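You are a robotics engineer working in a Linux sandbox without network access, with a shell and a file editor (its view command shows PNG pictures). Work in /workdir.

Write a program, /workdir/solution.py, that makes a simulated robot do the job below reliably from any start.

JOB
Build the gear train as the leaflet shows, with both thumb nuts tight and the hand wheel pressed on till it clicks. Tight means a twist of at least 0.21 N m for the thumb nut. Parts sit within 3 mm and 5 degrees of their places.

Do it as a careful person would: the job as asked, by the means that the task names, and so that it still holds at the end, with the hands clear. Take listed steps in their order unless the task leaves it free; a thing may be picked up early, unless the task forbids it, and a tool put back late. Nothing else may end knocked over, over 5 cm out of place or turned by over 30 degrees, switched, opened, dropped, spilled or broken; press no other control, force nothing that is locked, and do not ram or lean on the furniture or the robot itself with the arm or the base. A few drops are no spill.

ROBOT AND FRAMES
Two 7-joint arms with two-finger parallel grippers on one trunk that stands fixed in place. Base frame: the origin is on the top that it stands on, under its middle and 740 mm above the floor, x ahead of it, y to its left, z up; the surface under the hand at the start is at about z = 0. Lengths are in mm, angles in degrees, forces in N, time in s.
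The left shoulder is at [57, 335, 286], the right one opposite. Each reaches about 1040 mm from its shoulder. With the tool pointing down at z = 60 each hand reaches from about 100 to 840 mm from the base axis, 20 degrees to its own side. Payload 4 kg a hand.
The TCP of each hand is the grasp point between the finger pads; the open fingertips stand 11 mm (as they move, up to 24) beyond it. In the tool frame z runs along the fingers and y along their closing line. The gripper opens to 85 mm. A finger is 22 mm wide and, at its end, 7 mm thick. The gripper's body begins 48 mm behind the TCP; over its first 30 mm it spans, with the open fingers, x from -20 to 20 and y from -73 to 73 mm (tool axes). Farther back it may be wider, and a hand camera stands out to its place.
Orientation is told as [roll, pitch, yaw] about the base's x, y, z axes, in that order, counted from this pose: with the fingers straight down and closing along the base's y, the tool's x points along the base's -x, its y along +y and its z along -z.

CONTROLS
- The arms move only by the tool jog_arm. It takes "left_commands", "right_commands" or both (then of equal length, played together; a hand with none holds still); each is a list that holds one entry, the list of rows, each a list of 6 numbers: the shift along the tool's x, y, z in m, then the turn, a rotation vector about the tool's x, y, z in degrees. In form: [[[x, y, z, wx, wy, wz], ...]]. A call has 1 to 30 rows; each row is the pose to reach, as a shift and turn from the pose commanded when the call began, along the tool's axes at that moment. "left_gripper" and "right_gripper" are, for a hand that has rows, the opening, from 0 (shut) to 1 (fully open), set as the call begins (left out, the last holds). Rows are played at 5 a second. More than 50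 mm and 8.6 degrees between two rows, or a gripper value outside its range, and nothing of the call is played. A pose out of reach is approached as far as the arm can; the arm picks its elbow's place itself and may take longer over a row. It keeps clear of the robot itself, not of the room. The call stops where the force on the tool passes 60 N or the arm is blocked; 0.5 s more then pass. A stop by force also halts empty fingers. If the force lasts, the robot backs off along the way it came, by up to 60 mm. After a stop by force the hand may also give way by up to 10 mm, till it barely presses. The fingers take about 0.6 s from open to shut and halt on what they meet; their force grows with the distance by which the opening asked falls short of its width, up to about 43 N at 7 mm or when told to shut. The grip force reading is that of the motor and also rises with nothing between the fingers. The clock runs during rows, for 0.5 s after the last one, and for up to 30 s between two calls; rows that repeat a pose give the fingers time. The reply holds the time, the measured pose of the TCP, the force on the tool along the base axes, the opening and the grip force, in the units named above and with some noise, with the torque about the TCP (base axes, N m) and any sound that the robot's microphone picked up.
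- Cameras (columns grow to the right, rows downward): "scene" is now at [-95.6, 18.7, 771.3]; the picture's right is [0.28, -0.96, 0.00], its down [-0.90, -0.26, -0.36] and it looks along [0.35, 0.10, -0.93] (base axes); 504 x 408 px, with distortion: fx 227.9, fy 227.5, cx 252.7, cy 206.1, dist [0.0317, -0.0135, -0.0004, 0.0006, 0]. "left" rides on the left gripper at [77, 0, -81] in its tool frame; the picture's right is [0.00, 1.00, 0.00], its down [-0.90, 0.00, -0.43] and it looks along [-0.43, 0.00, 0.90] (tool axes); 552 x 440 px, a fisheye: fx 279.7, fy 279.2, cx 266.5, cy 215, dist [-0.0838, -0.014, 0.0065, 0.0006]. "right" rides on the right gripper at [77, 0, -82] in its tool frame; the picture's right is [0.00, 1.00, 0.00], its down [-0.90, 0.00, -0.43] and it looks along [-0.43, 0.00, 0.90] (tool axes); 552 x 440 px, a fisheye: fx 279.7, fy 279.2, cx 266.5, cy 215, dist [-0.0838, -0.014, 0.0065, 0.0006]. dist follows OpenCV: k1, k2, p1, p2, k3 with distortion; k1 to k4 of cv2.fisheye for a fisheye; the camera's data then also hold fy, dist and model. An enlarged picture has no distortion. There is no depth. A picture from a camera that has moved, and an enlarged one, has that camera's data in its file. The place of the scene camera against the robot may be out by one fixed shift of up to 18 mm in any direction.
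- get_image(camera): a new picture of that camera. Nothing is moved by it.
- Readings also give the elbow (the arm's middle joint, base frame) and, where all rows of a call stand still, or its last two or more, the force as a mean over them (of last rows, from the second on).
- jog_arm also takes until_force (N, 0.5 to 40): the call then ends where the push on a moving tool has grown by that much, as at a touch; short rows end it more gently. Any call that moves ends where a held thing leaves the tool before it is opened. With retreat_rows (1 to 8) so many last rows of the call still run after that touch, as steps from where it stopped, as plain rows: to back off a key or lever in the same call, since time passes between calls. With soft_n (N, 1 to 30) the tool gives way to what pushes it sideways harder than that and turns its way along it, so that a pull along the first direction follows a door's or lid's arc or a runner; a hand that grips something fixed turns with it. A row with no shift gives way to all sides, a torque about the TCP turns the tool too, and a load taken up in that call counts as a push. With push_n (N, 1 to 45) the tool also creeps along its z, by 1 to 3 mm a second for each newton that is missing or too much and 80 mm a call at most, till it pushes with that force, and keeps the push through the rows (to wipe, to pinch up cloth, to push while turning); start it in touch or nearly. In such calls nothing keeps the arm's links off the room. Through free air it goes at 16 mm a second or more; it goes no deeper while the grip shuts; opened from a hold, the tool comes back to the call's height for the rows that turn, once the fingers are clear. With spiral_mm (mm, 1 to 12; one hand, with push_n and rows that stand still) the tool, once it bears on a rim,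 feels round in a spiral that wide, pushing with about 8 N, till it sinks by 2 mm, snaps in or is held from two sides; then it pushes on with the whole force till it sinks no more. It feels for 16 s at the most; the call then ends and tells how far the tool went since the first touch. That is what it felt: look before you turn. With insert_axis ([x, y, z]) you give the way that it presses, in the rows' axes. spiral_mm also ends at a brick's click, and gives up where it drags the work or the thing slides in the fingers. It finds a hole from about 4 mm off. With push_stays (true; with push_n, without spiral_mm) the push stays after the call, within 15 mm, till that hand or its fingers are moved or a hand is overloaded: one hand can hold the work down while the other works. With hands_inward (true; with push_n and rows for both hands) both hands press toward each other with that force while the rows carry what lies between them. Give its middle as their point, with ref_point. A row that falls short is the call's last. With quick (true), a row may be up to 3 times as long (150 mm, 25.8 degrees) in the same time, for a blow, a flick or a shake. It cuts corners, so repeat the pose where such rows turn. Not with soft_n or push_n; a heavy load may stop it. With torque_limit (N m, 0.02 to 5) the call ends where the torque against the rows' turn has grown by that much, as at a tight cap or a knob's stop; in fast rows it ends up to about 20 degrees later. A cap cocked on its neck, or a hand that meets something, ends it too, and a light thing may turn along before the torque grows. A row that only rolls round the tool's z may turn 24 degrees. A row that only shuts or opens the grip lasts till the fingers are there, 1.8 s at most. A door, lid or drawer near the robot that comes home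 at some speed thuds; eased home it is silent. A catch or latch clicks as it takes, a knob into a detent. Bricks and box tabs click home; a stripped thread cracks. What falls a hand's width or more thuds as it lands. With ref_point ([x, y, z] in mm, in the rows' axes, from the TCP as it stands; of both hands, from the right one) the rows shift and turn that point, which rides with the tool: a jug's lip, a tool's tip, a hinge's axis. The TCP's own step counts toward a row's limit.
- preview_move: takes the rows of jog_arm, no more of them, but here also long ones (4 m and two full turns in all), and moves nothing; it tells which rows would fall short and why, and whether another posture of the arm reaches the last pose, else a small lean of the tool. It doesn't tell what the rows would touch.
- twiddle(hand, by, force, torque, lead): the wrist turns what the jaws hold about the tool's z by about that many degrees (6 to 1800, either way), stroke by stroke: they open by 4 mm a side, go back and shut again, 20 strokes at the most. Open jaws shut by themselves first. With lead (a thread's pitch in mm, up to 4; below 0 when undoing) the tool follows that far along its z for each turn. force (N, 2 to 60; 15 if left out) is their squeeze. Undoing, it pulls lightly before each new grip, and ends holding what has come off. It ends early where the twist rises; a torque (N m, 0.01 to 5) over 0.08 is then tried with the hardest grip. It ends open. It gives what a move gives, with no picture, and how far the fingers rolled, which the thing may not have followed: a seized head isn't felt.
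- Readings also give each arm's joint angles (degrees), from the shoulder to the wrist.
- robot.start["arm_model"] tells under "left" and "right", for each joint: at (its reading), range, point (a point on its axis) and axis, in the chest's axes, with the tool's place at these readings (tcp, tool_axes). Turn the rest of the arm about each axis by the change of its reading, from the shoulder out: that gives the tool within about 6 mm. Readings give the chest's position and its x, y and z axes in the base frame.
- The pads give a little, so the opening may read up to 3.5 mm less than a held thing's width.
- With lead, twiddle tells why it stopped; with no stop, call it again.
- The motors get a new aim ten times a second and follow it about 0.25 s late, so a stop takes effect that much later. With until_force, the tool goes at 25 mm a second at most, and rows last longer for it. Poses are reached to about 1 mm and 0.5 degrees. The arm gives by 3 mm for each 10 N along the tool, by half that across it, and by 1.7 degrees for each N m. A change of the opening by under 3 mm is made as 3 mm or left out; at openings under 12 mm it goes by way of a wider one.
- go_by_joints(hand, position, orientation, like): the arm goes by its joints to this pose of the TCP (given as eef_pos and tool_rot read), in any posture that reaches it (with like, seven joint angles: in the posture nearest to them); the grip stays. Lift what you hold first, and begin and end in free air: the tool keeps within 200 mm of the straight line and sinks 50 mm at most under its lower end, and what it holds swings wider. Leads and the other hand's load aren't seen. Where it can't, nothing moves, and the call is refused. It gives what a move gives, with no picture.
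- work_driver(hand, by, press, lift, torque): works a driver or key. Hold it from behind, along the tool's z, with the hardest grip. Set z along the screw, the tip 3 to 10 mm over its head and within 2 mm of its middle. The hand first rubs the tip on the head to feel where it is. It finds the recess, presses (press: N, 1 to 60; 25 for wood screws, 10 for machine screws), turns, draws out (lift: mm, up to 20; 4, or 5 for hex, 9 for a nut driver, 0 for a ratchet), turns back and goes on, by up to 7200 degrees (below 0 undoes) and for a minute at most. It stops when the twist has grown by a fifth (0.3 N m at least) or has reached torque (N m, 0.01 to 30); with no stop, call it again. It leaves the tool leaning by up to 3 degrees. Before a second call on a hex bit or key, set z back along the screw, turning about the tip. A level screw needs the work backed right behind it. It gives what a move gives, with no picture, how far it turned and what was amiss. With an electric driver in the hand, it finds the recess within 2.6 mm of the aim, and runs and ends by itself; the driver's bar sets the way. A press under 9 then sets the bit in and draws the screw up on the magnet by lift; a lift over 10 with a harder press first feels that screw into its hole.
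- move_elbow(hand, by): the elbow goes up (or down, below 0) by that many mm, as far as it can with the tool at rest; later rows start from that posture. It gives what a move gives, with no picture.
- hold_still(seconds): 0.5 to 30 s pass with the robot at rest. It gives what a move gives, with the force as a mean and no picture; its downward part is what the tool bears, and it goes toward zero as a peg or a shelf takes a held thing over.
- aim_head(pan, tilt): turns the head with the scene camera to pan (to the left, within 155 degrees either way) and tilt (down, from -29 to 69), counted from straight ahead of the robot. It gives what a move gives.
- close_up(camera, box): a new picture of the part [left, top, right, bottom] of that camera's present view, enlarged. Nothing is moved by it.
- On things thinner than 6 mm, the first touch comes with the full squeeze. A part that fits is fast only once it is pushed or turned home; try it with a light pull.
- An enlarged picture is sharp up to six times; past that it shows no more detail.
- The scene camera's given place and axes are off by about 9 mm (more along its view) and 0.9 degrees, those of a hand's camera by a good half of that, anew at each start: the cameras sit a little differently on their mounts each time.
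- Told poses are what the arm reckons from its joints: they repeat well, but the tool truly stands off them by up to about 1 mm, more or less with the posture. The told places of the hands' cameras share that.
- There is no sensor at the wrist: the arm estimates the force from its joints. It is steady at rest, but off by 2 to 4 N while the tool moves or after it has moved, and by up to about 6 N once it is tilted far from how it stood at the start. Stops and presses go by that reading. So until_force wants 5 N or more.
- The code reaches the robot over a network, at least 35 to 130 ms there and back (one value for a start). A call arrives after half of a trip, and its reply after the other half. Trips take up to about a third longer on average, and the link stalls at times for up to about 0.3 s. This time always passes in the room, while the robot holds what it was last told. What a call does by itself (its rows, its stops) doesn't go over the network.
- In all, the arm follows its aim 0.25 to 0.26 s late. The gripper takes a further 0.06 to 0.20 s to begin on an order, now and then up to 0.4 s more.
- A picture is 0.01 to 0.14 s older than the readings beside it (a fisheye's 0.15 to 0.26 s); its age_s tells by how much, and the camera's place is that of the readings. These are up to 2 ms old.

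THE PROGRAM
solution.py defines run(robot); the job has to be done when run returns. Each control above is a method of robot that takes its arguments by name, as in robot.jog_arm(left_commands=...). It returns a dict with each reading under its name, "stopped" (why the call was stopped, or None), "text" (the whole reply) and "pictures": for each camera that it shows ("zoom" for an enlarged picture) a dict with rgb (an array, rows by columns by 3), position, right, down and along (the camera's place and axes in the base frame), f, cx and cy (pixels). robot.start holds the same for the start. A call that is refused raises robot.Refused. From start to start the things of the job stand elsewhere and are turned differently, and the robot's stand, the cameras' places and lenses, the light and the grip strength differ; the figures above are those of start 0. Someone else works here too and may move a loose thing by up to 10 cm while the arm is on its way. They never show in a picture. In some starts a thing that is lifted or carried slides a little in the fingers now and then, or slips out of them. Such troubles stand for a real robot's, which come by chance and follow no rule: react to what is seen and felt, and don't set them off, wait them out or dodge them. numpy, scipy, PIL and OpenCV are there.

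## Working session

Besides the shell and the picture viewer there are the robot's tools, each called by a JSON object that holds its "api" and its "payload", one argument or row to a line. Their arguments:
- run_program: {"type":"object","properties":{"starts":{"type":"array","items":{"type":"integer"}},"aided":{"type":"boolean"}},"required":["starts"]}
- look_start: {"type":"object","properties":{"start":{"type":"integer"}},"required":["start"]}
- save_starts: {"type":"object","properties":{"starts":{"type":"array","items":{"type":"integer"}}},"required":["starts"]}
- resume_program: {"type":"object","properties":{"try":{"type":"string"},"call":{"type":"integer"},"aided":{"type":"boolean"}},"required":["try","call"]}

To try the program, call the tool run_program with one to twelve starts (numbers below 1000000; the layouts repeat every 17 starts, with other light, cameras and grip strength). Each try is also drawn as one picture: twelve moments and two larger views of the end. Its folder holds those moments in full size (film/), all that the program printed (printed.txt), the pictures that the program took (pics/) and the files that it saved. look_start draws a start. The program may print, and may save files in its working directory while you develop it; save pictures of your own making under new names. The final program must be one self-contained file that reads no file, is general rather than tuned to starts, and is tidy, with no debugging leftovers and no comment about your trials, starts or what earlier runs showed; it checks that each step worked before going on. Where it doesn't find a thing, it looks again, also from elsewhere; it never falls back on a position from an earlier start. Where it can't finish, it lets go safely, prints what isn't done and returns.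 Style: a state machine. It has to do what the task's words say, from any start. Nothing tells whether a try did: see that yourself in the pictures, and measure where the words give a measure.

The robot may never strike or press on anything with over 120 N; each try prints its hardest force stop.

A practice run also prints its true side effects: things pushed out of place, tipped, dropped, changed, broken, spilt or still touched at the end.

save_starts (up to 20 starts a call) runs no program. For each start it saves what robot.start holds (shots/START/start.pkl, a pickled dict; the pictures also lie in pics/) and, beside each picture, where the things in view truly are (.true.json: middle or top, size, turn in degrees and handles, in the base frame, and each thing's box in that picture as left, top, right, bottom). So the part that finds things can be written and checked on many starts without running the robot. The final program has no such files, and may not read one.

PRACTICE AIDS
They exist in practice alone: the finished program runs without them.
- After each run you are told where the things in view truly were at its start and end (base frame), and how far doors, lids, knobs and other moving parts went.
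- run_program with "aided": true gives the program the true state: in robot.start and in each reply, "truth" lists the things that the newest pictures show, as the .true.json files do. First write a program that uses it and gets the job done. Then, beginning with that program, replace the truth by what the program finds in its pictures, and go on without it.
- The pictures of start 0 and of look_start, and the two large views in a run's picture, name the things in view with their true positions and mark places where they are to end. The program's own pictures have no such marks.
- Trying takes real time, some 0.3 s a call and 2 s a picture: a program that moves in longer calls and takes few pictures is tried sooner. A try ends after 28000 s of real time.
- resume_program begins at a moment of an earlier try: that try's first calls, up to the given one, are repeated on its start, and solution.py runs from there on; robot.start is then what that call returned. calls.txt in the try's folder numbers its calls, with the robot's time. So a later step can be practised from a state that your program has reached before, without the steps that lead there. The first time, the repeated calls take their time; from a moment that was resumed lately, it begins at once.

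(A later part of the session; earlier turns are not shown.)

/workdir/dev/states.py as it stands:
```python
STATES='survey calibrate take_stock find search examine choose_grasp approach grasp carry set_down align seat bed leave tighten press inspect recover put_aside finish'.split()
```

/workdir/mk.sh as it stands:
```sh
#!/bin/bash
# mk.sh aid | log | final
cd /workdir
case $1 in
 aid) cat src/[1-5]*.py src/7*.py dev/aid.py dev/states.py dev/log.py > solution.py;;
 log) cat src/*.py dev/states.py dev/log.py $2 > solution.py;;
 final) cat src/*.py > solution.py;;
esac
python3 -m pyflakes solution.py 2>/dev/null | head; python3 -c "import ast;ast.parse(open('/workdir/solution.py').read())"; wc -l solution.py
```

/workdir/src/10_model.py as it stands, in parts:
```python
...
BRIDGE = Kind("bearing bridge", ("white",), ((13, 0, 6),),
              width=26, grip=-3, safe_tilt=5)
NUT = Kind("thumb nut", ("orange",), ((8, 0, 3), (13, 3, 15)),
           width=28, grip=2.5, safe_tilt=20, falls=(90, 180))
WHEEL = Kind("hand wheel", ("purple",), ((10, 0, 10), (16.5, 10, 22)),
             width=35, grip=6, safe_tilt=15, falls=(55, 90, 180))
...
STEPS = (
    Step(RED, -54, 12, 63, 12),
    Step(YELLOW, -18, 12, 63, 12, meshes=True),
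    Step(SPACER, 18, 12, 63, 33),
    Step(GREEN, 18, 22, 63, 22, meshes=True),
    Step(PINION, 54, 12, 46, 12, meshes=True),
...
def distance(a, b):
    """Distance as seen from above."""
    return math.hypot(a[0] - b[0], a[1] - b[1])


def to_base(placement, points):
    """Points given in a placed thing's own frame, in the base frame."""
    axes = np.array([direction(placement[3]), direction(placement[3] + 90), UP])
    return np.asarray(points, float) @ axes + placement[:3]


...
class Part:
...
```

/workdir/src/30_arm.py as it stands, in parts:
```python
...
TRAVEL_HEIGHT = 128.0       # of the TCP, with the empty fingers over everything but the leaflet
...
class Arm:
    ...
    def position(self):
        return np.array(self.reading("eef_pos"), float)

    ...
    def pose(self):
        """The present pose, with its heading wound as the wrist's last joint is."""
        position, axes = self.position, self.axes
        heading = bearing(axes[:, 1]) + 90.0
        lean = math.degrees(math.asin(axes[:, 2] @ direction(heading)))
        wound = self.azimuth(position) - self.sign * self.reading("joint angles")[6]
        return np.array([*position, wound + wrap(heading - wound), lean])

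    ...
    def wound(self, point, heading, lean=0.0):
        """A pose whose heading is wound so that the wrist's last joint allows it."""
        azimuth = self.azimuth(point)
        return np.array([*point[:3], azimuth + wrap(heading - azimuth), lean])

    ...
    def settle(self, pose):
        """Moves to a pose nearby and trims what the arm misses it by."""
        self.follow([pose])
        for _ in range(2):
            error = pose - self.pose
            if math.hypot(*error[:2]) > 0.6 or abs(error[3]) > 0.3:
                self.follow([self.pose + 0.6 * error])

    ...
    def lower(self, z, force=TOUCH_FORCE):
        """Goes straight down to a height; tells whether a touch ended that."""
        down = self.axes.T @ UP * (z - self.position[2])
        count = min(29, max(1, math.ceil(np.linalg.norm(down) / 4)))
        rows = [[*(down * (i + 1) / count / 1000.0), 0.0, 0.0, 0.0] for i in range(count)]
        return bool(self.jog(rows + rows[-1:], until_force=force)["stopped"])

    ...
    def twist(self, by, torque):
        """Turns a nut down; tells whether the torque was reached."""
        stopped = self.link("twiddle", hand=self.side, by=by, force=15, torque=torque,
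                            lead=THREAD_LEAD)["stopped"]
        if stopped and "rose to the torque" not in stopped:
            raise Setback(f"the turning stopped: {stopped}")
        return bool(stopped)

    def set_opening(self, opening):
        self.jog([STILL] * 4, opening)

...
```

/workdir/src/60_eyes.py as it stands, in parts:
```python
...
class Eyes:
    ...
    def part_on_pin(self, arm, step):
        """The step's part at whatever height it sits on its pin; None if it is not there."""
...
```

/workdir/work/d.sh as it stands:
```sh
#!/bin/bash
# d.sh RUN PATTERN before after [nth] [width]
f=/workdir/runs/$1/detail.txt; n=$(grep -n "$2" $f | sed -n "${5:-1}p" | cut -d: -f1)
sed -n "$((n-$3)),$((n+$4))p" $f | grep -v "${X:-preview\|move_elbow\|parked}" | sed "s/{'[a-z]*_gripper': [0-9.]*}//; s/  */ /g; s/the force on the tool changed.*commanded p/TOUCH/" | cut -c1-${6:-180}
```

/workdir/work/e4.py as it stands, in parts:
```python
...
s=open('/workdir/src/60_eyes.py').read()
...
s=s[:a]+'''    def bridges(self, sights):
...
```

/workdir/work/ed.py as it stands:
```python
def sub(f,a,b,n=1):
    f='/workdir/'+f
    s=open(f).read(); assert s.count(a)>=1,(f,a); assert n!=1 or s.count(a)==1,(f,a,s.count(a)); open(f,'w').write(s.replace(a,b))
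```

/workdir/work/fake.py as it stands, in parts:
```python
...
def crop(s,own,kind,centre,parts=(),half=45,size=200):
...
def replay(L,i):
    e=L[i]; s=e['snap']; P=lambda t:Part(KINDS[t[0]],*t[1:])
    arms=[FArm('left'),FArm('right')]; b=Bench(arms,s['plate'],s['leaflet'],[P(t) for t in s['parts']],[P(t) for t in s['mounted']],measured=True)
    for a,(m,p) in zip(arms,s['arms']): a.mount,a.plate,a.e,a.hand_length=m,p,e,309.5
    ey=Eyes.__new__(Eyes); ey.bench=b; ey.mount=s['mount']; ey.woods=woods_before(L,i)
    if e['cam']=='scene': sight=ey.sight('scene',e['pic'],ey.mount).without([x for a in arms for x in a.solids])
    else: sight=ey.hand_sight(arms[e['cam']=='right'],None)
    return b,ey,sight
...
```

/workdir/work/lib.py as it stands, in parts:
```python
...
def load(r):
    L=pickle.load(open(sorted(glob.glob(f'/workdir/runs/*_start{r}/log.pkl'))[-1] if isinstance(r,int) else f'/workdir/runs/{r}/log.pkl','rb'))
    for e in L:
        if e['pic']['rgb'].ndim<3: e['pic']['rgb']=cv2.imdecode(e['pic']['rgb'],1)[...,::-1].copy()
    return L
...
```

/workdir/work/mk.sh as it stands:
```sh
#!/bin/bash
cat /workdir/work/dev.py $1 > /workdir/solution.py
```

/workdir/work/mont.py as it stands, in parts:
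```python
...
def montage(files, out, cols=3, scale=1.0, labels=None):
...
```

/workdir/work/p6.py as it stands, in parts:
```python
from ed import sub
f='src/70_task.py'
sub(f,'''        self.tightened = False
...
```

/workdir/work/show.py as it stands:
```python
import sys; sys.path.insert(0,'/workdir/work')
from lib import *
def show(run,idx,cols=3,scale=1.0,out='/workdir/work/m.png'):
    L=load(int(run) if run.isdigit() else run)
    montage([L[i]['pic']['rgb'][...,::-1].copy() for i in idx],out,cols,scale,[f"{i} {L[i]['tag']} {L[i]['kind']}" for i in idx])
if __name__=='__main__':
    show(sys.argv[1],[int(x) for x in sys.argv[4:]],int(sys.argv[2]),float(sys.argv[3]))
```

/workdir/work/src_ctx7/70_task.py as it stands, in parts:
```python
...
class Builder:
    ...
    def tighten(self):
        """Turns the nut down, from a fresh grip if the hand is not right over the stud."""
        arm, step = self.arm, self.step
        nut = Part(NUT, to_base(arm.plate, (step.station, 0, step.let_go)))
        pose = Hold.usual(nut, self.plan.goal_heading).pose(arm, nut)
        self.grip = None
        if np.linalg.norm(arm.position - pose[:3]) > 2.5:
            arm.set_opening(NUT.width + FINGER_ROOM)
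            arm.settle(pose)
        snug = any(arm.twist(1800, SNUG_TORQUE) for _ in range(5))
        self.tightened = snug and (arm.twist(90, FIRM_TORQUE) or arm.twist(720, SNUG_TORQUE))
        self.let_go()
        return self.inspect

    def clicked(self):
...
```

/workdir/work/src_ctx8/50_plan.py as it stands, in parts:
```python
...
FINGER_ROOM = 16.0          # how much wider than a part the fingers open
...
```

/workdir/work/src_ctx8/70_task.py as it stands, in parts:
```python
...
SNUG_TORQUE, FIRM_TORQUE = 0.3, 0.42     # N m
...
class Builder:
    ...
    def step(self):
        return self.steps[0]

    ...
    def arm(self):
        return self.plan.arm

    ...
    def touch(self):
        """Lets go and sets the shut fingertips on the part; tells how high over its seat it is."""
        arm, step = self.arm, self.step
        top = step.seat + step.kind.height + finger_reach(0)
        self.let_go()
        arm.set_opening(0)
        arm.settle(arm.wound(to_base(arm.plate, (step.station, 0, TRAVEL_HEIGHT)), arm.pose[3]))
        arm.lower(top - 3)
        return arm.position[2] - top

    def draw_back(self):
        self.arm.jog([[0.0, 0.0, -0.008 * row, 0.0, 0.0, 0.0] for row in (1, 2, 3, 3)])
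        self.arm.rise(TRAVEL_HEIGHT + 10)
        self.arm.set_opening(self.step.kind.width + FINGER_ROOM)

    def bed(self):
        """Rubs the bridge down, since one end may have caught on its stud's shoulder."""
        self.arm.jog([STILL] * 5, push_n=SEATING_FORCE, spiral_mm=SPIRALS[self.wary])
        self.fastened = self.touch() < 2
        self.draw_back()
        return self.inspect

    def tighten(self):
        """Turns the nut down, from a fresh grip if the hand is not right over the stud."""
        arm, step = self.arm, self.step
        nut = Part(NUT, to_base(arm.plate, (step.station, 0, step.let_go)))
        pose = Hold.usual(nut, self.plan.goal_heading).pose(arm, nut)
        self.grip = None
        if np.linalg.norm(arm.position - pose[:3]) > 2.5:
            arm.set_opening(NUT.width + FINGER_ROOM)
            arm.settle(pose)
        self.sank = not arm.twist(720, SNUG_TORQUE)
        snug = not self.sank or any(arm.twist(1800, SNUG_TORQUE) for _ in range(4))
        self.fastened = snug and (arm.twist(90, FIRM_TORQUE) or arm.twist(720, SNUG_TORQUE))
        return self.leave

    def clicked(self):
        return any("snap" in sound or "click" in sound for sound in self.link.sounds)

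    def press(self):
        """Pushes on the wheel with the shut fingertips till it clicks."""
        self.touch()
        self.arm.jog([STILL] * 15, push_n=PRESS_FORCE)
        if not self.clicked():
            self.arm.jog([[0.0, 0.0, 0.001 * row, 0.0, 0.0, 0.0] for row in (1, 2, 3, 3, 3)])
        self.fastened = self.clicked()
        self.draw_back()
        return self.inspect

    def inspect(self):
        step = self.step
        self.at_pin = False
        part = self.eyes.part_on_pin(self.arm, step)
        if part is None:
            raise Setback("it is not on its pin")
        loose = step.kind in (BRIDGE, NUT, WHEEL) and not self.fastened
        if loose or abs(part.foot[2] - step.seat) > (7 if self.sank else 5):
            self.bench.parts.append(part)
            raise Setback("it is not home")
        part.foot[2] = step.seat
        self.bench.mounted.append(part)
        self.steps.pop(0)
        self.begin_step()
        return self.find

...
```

```bash
cd /workdir/work; cat t_insp.py; python3 t_insp.py 033 027 2>&1 | tail -30; python3 show.py 033_start194 1 1 45
```

```text
from fake import *
from multiprocessing import Pool
def one(r):
    L=load(r); out=[]
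    if 'snap' not in L[0]: return []
    for i,e in enumerate(L):
        if e['state']!='inspect': continue
        b,ey,s=replay(L,i); st=STEPS[e['step']]; arm=b.arms[e['cam']=='right']
        p=ey.part_on_pin(arm,st); pin=to_base(arm.plate,(st.station,0,0))
        T=[t for t in e['truth'] or [] if t['name']==st.kind.name and distance(t['centre'],pin)<5]
        tz=T[0]['centre'][2]-st.kind.height/2 if T else None
        sh=shade(s,Part(st.kind,to_base(arm.plate,(st.station,0,st.seat)),arm.plate[3])) if st.kind in SHADES else None
        out.append((r,i,st.kind.name,None if p is None else p.foot[2]-st.seat,None if tz is None else tz-st.seat,p and p.quality,sh))
    return out
if __name__=='__main__':
    runs=[f.split('/')[-2] for pat in sys.argv[1:] for f in sorted(glob.glob(f'/workdir/runs/{pat}*/log.pkl'))]
    with Pool(4) as p: R=sum(p.map(one,runs),[])
    for k in KINDS:
        g=[x for x in R if x[2]==k and x[3] is not None and x[4] is not None]
        e=np.array([x[3]-x[4] for x in g]); q=np.array([x[5] if x[6] is None else x[6] for x in g])
        print(k,len(g),'err',np.percentile(e,[0,10,50,90,100]),'q',np.percentile(q,[0,10,50,100]))
    for x in R:
        if (x[3] is None)!=(x[4] is None) or x[3] is not None and abs(x[3]-x[4])>3: print(x)
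long pillar 48 err [0.5 0.5 0.5 0.5 0.5] q [0.27 0.28 0.32 0.42]
bearing bridge 25 err [-7.7  -4.87  0.01  1.15  1.68] q [0.98 0.98 0.99 0.99]
thumb nut 48 err [-0.27  0.85  2.41  4.28  6.03] q [0.84 0.9  0.95 0.98]
hand wheel 24 err [0.4  0.59 1.19 2.31 2.76] q [0.96 0.97 0.97 0.98]
('033_start193', 26, 'yellow gear', np.float64(3.2433446582411705), 0.0, np.float64(0.85175657207171), None)
('033_start194', 26, 'yellow gear', np.float64(4.625886935664816), 0.0, np.float64(0.8730398389489299), None)
('033_start194', 45, 'bearing bridge', np.float64(-7.69738535422664), 0.0, np.float64(0.9807749089596798), None)
('033_start194', 54, 'bearing bridge', np.float64(-4.174488524368158), 0.0, np.float64(0.9849804649971178), None)
('033_start194', 57, 'thumb nut', np.float64(5.531828645206389), -0.5, np.float64(0.9013610529464553), None)
('033_start195', 46, 'bearing bridge', np.float64(-5.806115576487485), 0.0, np.float64(0.9757506867481291), None)
('033_start195', 49, 'thumb nut', np.float64(2.73643688980286), -0.5, np.float64(0.9201270529903935), None)
('033_start196', 47, 'thumb nut', np.float64(4.102445251623209), -0.5, np.float64(0.8853345348051362), None)
('033_start197', 49, 'thumb nut', np.float64(3.8240853513946718), -0.5, np.float64(0.904429769236477), None)
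('033_start199', 47, 'thumb nut', np.float64(3.76164661428146), -0.5, np.float64(0.9120250267053258), None)
('033_start200', 69, 'thumb nut', np.float64(3.239230131675072), -0.5, np.float64(0.9040767386091128), None)
('033_start201', 28, 'yellow gear', np.float64(3.718922156985819), 0.0, np.float64(0.842697218362478), None)
('033_start201', 49, 'thumb nut', np.float64(2.859428638492602), -0.5, np.float64(0.9407652120467117), None)
('033_start202', 52, 'bearing bridge', np.float64(-5.341409398003577), 0.0, np.float64(0.9813016333480482), None)
('033_start204', 49, 'thumb nut', np.float64(4.586873220873372), -0.5, np.float64(0.8585242487354954), None)
('027_start165', 50, 'thumb nut', np.float64(3.657173392429229), -0.5, np.float64(0.8518882918338), None)
('027_start167', 52, 'thumb nut', np.float64(3.2663362909697184), -0.5, np.float64(0.9271376034324241), None)
('027_start168', 50, 'thumb nut', np.float64(3.4366037324602985), -0.5, np.float64(0.9125177278495186), None)
('027_start169', 52, 'thumb nut', np.float64(5.000148981125449), -0.5, np.float64(0.8422463876061373), None)
('027_start171', 26, 'yellow gear', np.float64(3.3386967284470828), 0.0, np.float64(0.8592231695763973), None)
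('027_start171', 55, 'thumb nut', np.float64(3.2052280914192295), -0.5, np.float64(0.9591944089576915), None)
('027_start174', 23, 'red gear', np.float64(3.2558293898690778), 0.0, np.float64(0.8417234190410007), None)
('027_start174', 59, 'thumb nut', np.float64(3.302948973849084), -0.5, np.float64(0.9570415238702479), None)
('027_start175', 26, 'yellow gear', np.float64(3.317897554809633), 0.0, np.float64(0.8465329390766936), None)
('027_start175', 50, 'thumb nut', np.float64(2.8322425922793855), -0.5, np.float64(0.8885303833448567), None)
('027_start176', 26, 'yellow gear', np.float64(3.022857686330532), 0.0, np.float64(0.8468876949285807), None)
```

View /workdir/work/m.png

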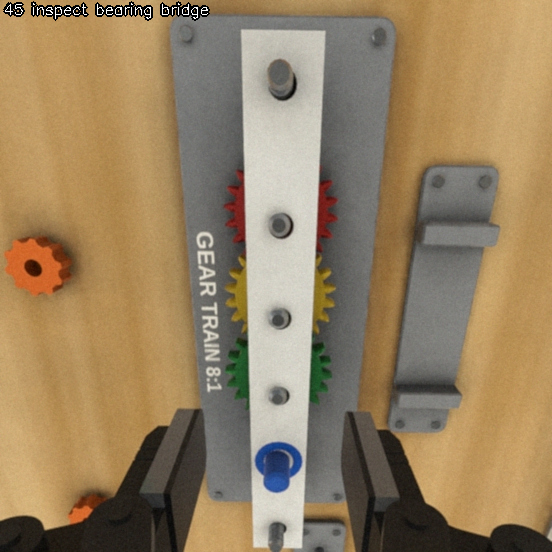

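```bash
cd /workdir/work; cat > t_n.py <<'E'
from fake import *
ims=[];labs=[]
for r,i in (('033_start194',57),('033_start196',47),('033_start204',49),('027_start169',52),('033_start194',26),('033_start201',28)):
    L=load(r); e=L[i]; b,ey,s=replay(L,i); st=STEPS[e['step']]; arm=b.arms[e['cam']=='right']
    p=ey.part_on_pin(arm,st); q=Part(st.kind,to_base(arm.plate,(st.station,0,st.seat)))
    t=[t for t in e['truth'] if t['name']==st.kind.name and distance(t['centre'],q.foot)<5][0]
    print(r,q.foot,t['centre'],t['size'] if 'size' in t else t.keys(),s.position-q.foot)
    ims.append(crop(s,s,st.kind,q.middle,[(q,(0,255,0))],30,330)); labs.append(f'{r} {p.foot[2]-st.seat:.1f}')
montage(ims,'m.png',3,1,labs)
E
python3 t_n.py
```

```text
033_start194 [371.37 192.11  59.  ] [370.0, 193.0, 66.0] [28.0, 27.0, 15.0] [  4.59 -72.5  151.61]
033_start196 [298.84 121.61  59.  ] [299.0, 122.0, 66.0] [28.0, 27.0, 15.0] [-52.23 -51.07 157.33]
033_start204 [299.25 192.83  59.  ] [299.0, 193.0, 66.0] [28.0, 27.0, 15.0] [-52.76 -54.92 151.64]
027_start169 [231.63 123.96  59.  ] [231.0, 125.0, 66.0] [28.0, 27.0, 15.0] [ 64.85  41.45 154.62]
033_start194 [313.86 136.5   12.  ] [313.0, 136.0, 32.0] [52.0, 52.0, 40.0] [ 53.72  47.3  197.07]
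033_start201 [313.49 136.76  12.  ] [313.0, 137.0, 32.0] [52.0, 52.0, 40.0] [ 58.21  59.96 201.19]
```

View /workdir/work/m.png

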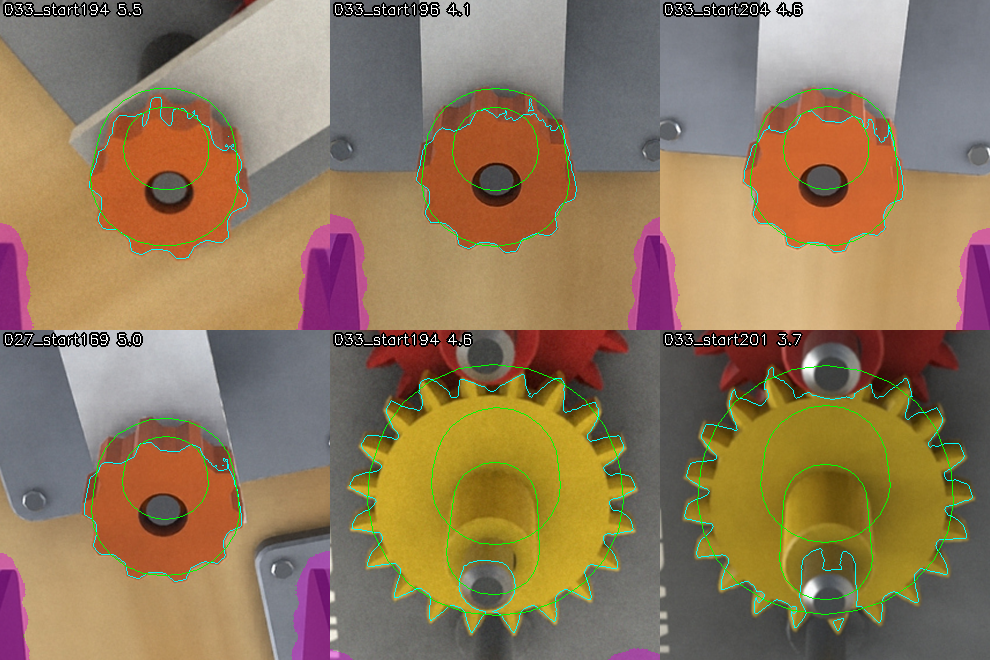

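```bash
cd /workdir/work; python3 t_insp.py 033 02[1-79] 2>&1 | grep -v "thumb nut'\|bridge'" | cut -c1-150; cd ..; work/d.sh 033_start199 "^PRESS" 4 16 1 250; work/d.sh 033_start199 "^TIGHTEN" 4 12 1 250
```

```text
red gear 57 err [-1.87 -0.97  0.26  1.55  3.26] q [0.84 0.85 0.86 0.87]
yellow gear 55 err [0.29 1.09 2.14 3.51 4.63] q [0.84 0.85 0.86 0.92]
green gear 48 err [-1.07 -0.51  0.67  1.76  2.71] q [0.91 0.91 0.91 0.92]
short spacer 49 err [0. 0. 0. 0. 0.] q [1.21 1.26 1.29 1.53]
blue pinion 46 err [-1.41 -0.29  0.37  1.58  2.05] q [0.87 0.88 0.89 0.94]
long pillar 88 err [0.5 0.5 0.5 0.5 0.5] q [0.24 0.28 0.32 0.44]
bearing bridge 39 err [-7.7  -2.64  0.17  1.64  5.87] q [0.97 0.98 0.99 0.99]
thumb nut 75 err [-8.82  0.61  2.24  4.22  6.03] q [0.84 0.9  0.94 0.98]
hand wheel 38 err [-0.28  0.37  1.19  2.07  2.76] q [0.94 0.96 0.97 0.98]
('033_start193', 26, 'yellow gear', np.float64(3.2433446582411705), 0.0, np.float64(0.85175657207171), None)
('033_start194', 26, 'yellow gear', np.float64(4.625886935664816), 0.0, np.float64(0.8730398389489299), None)
('033_start201', 28, 'yellow gear', np.float64(3.718922156985819), 0.0, np.float64(0.842697218362478), None)
('022_start124', 41, 'yellow gear', np.float64(3.8447899659531615), 0.0, np.float64(0.8430450631306461), None)
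('022_start131', 48, 'yellow gear', np.float64(3.0526778918766766), 0.0, np.float64(0.8635288552507095), None)
('022_start133', 39, 'yellow gear', np.float64(3.9487465476566754), 0.0, np.float64(0.8508097792448938), None)
('022_start135', 42, 'yellow gear', np.float64(3.5194524879015887), 0.0, np.float64(0.8484679517816367), None)
('024_start146', 140, 'long pillar', np.float64(0.0), None, 1.0, np.float32(0.316717))
('026_start159', 26, 'yellow gear', np.float64(4.082168249142043), 0.0, np.float64(0.8464598040248656), None)
('026_start164', 26, 'yellow gear', np.float64(3.505776216071297), 0.0, np.float64(0.858273268567847), None)
('027_start171', 26, 'yellow gear', np.float64(3.3386967284470828), 0.0, np.float64(0.8592231695763973), None)
('027_start174', 23, 'red gear', np.float64(3.2558293898690778), 0.0, np.float64(0.8417234190410007), None)
('027_start175', 26, 'yellow gear', np.float64(3.317897554809633), 0.0, np.float64(0.8465329390766936), None)
('027_start176', 26, 'yellow gear', np.float64(3.022857686330532), 0.0, np.float64(0.8468876949285807), None)
 299 873.3 r [261.7 85.4 111.9 44.3 0.1] w35.3/52 F[ 1.5 0.2 -0.4] | [264.0, 88.0, 94.0] rel [ 3.4 -0.2 17.9] tilt 1 z [83.0, 105.0]
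SEAT hand wheel cpu 16
 300 874.8 r [261.6 85.7 104.5 44.3 0.1] w35.3/52 F[1.5 0.3 0.4] {'until_force': 9.0} row 5 (right hand): TOUCH | [264.0, 88.0, 87.0] rel [ 3.3 0.1 17.5] tilt 0 z [76.0, 98.0]
 301 881.1 r [259.4 83.6 95.7 44. -0. ] w35.3/51 F[ 1.1 -0.5 1.4] {'push_n': 10.0, 'spiral_mm': 3} stopped in row 5 (right hand): it sank and bears again, or is hel ['the right tool went since the first touch: [-2.8, -2.6, -8.9]'] | [262.0, 86.0, 78.
PRESS hand wheel cpu 16
 302 882.7 r [259.4 83.7 95.7 44.1 0. ] w49.3/0 F[ 1.1 -0.4 0.2] | [262.0, 86.0, 78.0] rel [ 3.5 0. 17.7] tilt 0 z [67.0, 89.0]
 303 883.6 r [259.3 84.4 128.1 44.1 -0.1] w49.3/0 F[ 0.7 -0.2 -1. ] | [262.0, 86.0, 78.0] rel [ 3.1 0.9 50.1] tilt 0 z [67.0, 89.0]
 304 885.7 r [259.4 84.2 128. 44.1 -0.1] w0.0/41 F[ 0.7 0.1 -1.7] | [262.0, 86.0, 78.0] rel [ 3.2 0.7 50. ] tilt 0 z [67.0, 89.0]
 305 886.6 r [262.5 85.1 127.8 44.1 0.3] w0.0/41 F[ 1. -0.7 -1.1] | [262.0, 86.0, 78.0] rel [ 0. -1.1 49.8] tilt 0 z [67.0, 89.0]
 306 887.6 r [262.3 86. 127.7 44.1 0.3] w0.0/41 F[ 0.9 -1.1 -1.5] | [262.0, 86.0, 78.0] rel [-0.5 -0.3 49.7] tilt 0 z [67.0, 89.0]
 307 889.5 r [262.5 86.1 113.2 44.1 0.2] w0.0/42 F[ 1.1 -0.9 -0.1] {'until_force': 9.0} row 6 (right hand): TOUCH | [263.0, 86.0, 78.0] rel [ 0.2 0.4 35.2] tilt 0 z [67.0, 89.0]
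 308 893.1 r [261.9 87.5 111.8 44.1 0.1] w0.0/42 F[ -4.1 -11.2 44.5] {'push_n': 45.0} ['heard: snap'] | [262.0, 87.0, 77.0] rel [-0.3 0.3 34.8] tilt 2 z [65.0, 89.0]
 309 894.5 r [261.9 85.7 112.1 44.1 0.3] w0.0/41 F[ 1.2 -0.1 -0.3] | [262.0, 86.0, 77.0] rel [ 0.1 -0.2 35.1] tilt 0 z [66.0, 88.0]
 310 895.5 r [262.2 86.5 138.7 44.1 0.3] w0.0/41 F[ 0. -1.9 -1. ] | [263.0, 85.0, 77.0] rel [-0.8 1.5 61.7] tilt 0 z [66.0, 88.0]
 311 897.2 r [261.9 86.2 138.4 44.1 0.3] w51.5/0 F[ 0.2 -2.1 -0.8] | [263.0, 85.0, 77.0] rel [-0.4 1.5 61.4] tilt 0 z [66.0, 88.0]
INSPECT hand wheel cpu 16
 pic 53 right
FINISH cpu 16
 314 902.8 r [261.9 85.9 320.2 -80.3 -0.2] w85.1/0 F[-0.5 1.9 -0.5] 
 315 906.9 r [ 475. -350.8 321.2 -79.7 -0.1] w85.1/0 F[ 0.4 -0.2 -1.3] 
 316 910.9 r [ 123.8 -694.5 322.3 -80.2 0.3] w85.1/0 F[-1.4 1.4 -1.7] 
 248 430.8 r [370.6 192.6 106.3 44.7 0.6] w26.3/51 F[-0.1 0.1 -1.7] | [371.0, 193.0, 88.0] rel [ 0.4 -0.1 18.3] tilt 1 z [80.0, 95.0]
SEAT thumb nut cpu 15
 249 432.6 r [370.1 193. 97.4 44.7 0.6] w26.3/52 F[ 0.6 -0.7 -0.3] {'until_force': 9.0} row 6 (right hand): TOUCH | [371.0, 193.0, 79.0] rel [ 0.4 0.5 18.4] tilt 0 z [71.0, 87.0]
 250 435.2 r [369.7 192.7 92.2 44.7 0.1] w26.3/52 F[0.2 0.2 0.9] {'push_n': 10.0, 'spiral_mm': 3} stopped in row 5 (right hand): it sank and bears again, or is hel ['the right tool went since the first touch: [-0.5, -0.1, -5.2]'] | [370.0, 193.0, 74.
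TIGHTEN thumb nut cpu 15
 251 493.5 r [370.1 193.3 89.2 44.7 -0. ] w40.3/0 F[ 0.7 -0.5 -1.1] {'by': 720, 'force': 15, 'torque': 0.3, 'lead': 1.25} ['fingers rolled: 720.0', 'strokes: 6'] | [370.0, 193.0, 71.0] rel [-0.3 0. 18.2] tilt 0 z [64.0, 79.0]
 252 556.9 r [ 370.1 193.2 87.5 -125.4 -0. ] w39.5/0 F[ 0.8 0.7 -0.9] {'by': 1800, 'force': 15, 'torque': 0.3, 'lead': 1.25} ['fingers rolled: 890.0', 'strokes: 6'] | [370.0, 193.0, 68.0] rel [ 0.2 -0.1 19.5] tilt 0 z [61.0, 76.0]
 253 610.0 r [370.4 192.6 86.4 -74.8 0. ] w40.3/0 F[2.1 0.2 0.2] {'by': 1800, 'force': 15, 'torque': 0.3, 'lead': 1.25} the twist at the wrist rose to the torque asked for ['fingers rolled: 509.0', 'strokes: 5', 'stopped: the twist at the wrist rose 
 254 621.5 r [370.2 192.8 86.4 -76.9 0. ] w41.2/0 F[ 1. -0.5 -1.1] {'by': 90, 'force': 15, 'torque': 0.42, 'lead': 1.25} the twist at the wrist rose to the torque asked for ['fingers rolled: 1.0', 'strokes: 2', 'stopped: the twist at the wrist rose t
LEAVE thumb nut cpu 15
 255 622.8 r [370.2 192.8 86.4 -76.9 0. ] w41.2/0 F[ 0.9 -0.4 -1.2] | [370.0, 193.0, 66.0] rel [-0.2 0.1 20.4] tilt 0 z [59.0, 74.0]
 256 624.0 r [370.2 192.5 128.1 -76.9 0. ] w41.2/0 F[-0.7 1.2 -0.9] | [370.0, 193.0, 66.0] rel [-0.5 -0.1 62.1] tilt 0 z [59.0, 74.0]
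INSPECT thumb nut cpu 15
 pic 47 right
FIND thumb nut cpu 15
CHOOSE_GRASP thumb nut cpu 15
 plan right [281.8 -63.6 -0. ] [434.8 0. 2.5 28. 16. 0. 0. ] 45 None
```

```bash
cd /workdir/work; python3 - <<'E'
from ed import sub
f='src/70_task.py'
sub(f,'''        self.sank = not arm.twist(720, SNUG_TORQUE)
        snug = not self.sank or any(arm.twist(1800, SNUG_TORQUE) for _ in range(4))
        self.fastened = snug and (arm.twist(90, FIRM_TORQUE) or arm.twist(720, SNUG_TORQUE))
        return self.leave
''','''        snug = any(arm.twist(1800, SNUG_TORQUE) for _ in range(5))
        tight = snug and (arm.twist(90, FIRM_TORQUE) or arm.twist(720, SNUG_TORQUE))
        self.fastened = self.touch() and tight
        return self.draw_back
''')
sub(f,'''        """Lets go and sets the shut fingertips on the part; tells how high over its seat it is."""''','''        """Lets go and sets the shut fingertips on the part; tells whether it is right down."""''')
sub(f,'''        arm.settle(arm.wound(to_base(arm.plate, (step.station, 0, TRAVEL_HEIGHT)), arm.pose[3]))
        arm.lower(top - 3)
        return arm.position[2] - top
''','''        arm.settle(np.r_[to_base(arm.plate, (step.station, 0, TRAVEL_HEIGHT)), arm.pose[3], 0])
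        arm.lower(top - 3)
        return arm.position[2] < top + 2
''')
sub(f,'''        self.arm.set_opening(self.step.kind.width + FINGER_ROOM)

    def bed''','''        self.arm.set_opening(self.step.kind.width + FINGER_ROOM)
        return self.inspect

    def bed''')
sub(f,'''        self.fastened = self.touch() < 2
        self.draw_back()
        return self.inspect
''','''        self.fastened = self.touch()
        return self.draw_back
''')
sub(f,'''        self.fastened = self.clicked()
        self.draw_back()
        return self.inspect
''','''        self.fastened = self.clicked()
        return self.draw_back
''')
sub(f,'''        loose = step.kind in (BRIDGE, NUT, WHEEL) and not self.fastened
        if loose or abs(part.foot[2] - step.seat) > (7 if self.sank else 5):
''','''        looks_home = abs(part.foot[2] - step.seat) < (7 if self.sank else 5)
        if not (self.fastened if step.kind in (BRIDGE, NUT, WHEEL) else looks_home):
''')
s=open('/workdir/'+f).read()
i=s.index('    def draw_back'); j=s.index('    def bed'); blk=s[i:j]; s=s[:i]+s[j:]; k=s.index('    def inspect'); s=s[:k]+blk+s[k:]
open('/workdir/'+f,'w').write(s)
E
sed -i 's/bed leave/bed leave draw_back/' ../dev/states.py; grep -n "false early\|until_force" ../src/*.py; cd ..; grep -h "until_force" runs/033_*/detail.txt | awk '{print}' | grep -c . ; python3 - <<'E'
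import re,glob
# false touches: in APPROACH/GRASP lowers that were stopped
n=m=0
for f in glob.glob('/workdir/runs/03[23]*/detail.txt')+glob.glob('/workdir/runs/02[2-79]*/detail.txt'):
    st=''
    for l in open(f):
        if l[0].isupper(): st=l.split()[0]
        elif 'until_force' in l and st in('APPROACH','GRASP'):
            n+=1
            if 'force on the tool changed' in l: m+=1; print(f[14:27],st,l[:200].strip())
print(n,m)
E
```

```text
../src/30_arm.py:208:        return bool(self.jog(rows + rows[-1:], until_force=force)["stopped"])
486
024_start137/ GRASP 223 387.0 r [306.7 210.1  51.  120.1  -0.2] w31.3/1 F[ 0.5 -1.1 -1.8] {'until_force': 9.0} row 8 (right hand): the force on the tool changed by as much as was asked; the commanded p  | [303.0, 216.0
029_start184/ GRASP 194 343.9 l [457.1 354.4  52.4  -0.2   0.4] w31.2/0 F[-0.9  1.2  1.9] {'until_force': 9.0}  row 8 (left hand): the force on the tool changed by as much as was asked; the commanded p  | [461.0, 356.0
029_start184/ GRASP 225 390.2 l [457.3 356.4  52.7  30.2  -0. ] w30.7/0 F[-0.7  1.9 -3.2] {'until_force': 9.0}  row 7 (left hand): the force on the tool changed by as much as was asked; the commanded p  | [456.0, 354.0
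025_start150/ GRASP 364 672.8 r [353.7 186.9  44.9  29.3   0.3] w35.4/0 F[-0.2 -2.8 -0.7] {'until_force': 9.0} row 9 (right hand): the force on the tool changed by as much as was asked; the commanded p  | [352.0, 189.0
025_start150/ GRASP 529 945.2 r [353.6 187.   44.6  29.3   0.3] w35.4/1 F[-0.2 -2.4  2. ] {'until_force': 9.0} row 9 (right hand): the force on the tool changed by as much as was asked; the commanded p  | [352.0, 189.0
025_start150/ GRASP 609 1075.4 r [354.  187.8  47.3  29.4   0.4] w35.7/0 F[-1.3 -1.9  0.3] {'until_force': 9.0} row 9 (right hand): the force on the tool changed by as much as was asked; the commanded p  | [352.0, 189.
1600 6
```

```bash
cd /workdir; ./mk.sh final; awk 'length>100' solution.py | head; grep -n -i "trial\|debug\|open(\|start [0-9]\|todo" solution.py; python3 - <<'E'
import ast,re,collections
s=open('/workdir/solution.py').read(); t=ast.parse(s)
names=[n.name for n in ast.walk(t) if isinstance(n,(ast.FunctionDef,ast.ClassDef))]
for n in t.body:
    if isinstance(n,ast.Assign):
        for x in n.targets: names+=[y.id for y in ast.walk(x) if isinstance(y,ast.Name)]
names+=list({n.attr for n in ast.walk(t) if isinstance(n,ast.Attribute) and isinstance(n.ctx,ast.Store)})
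print([n for n in names if len(re.findall(r'\b'+n+r'\b',s))<2])
E
cp solution.py work/final_v2.py
```

```text
2007 solution.py
['__call__']
```

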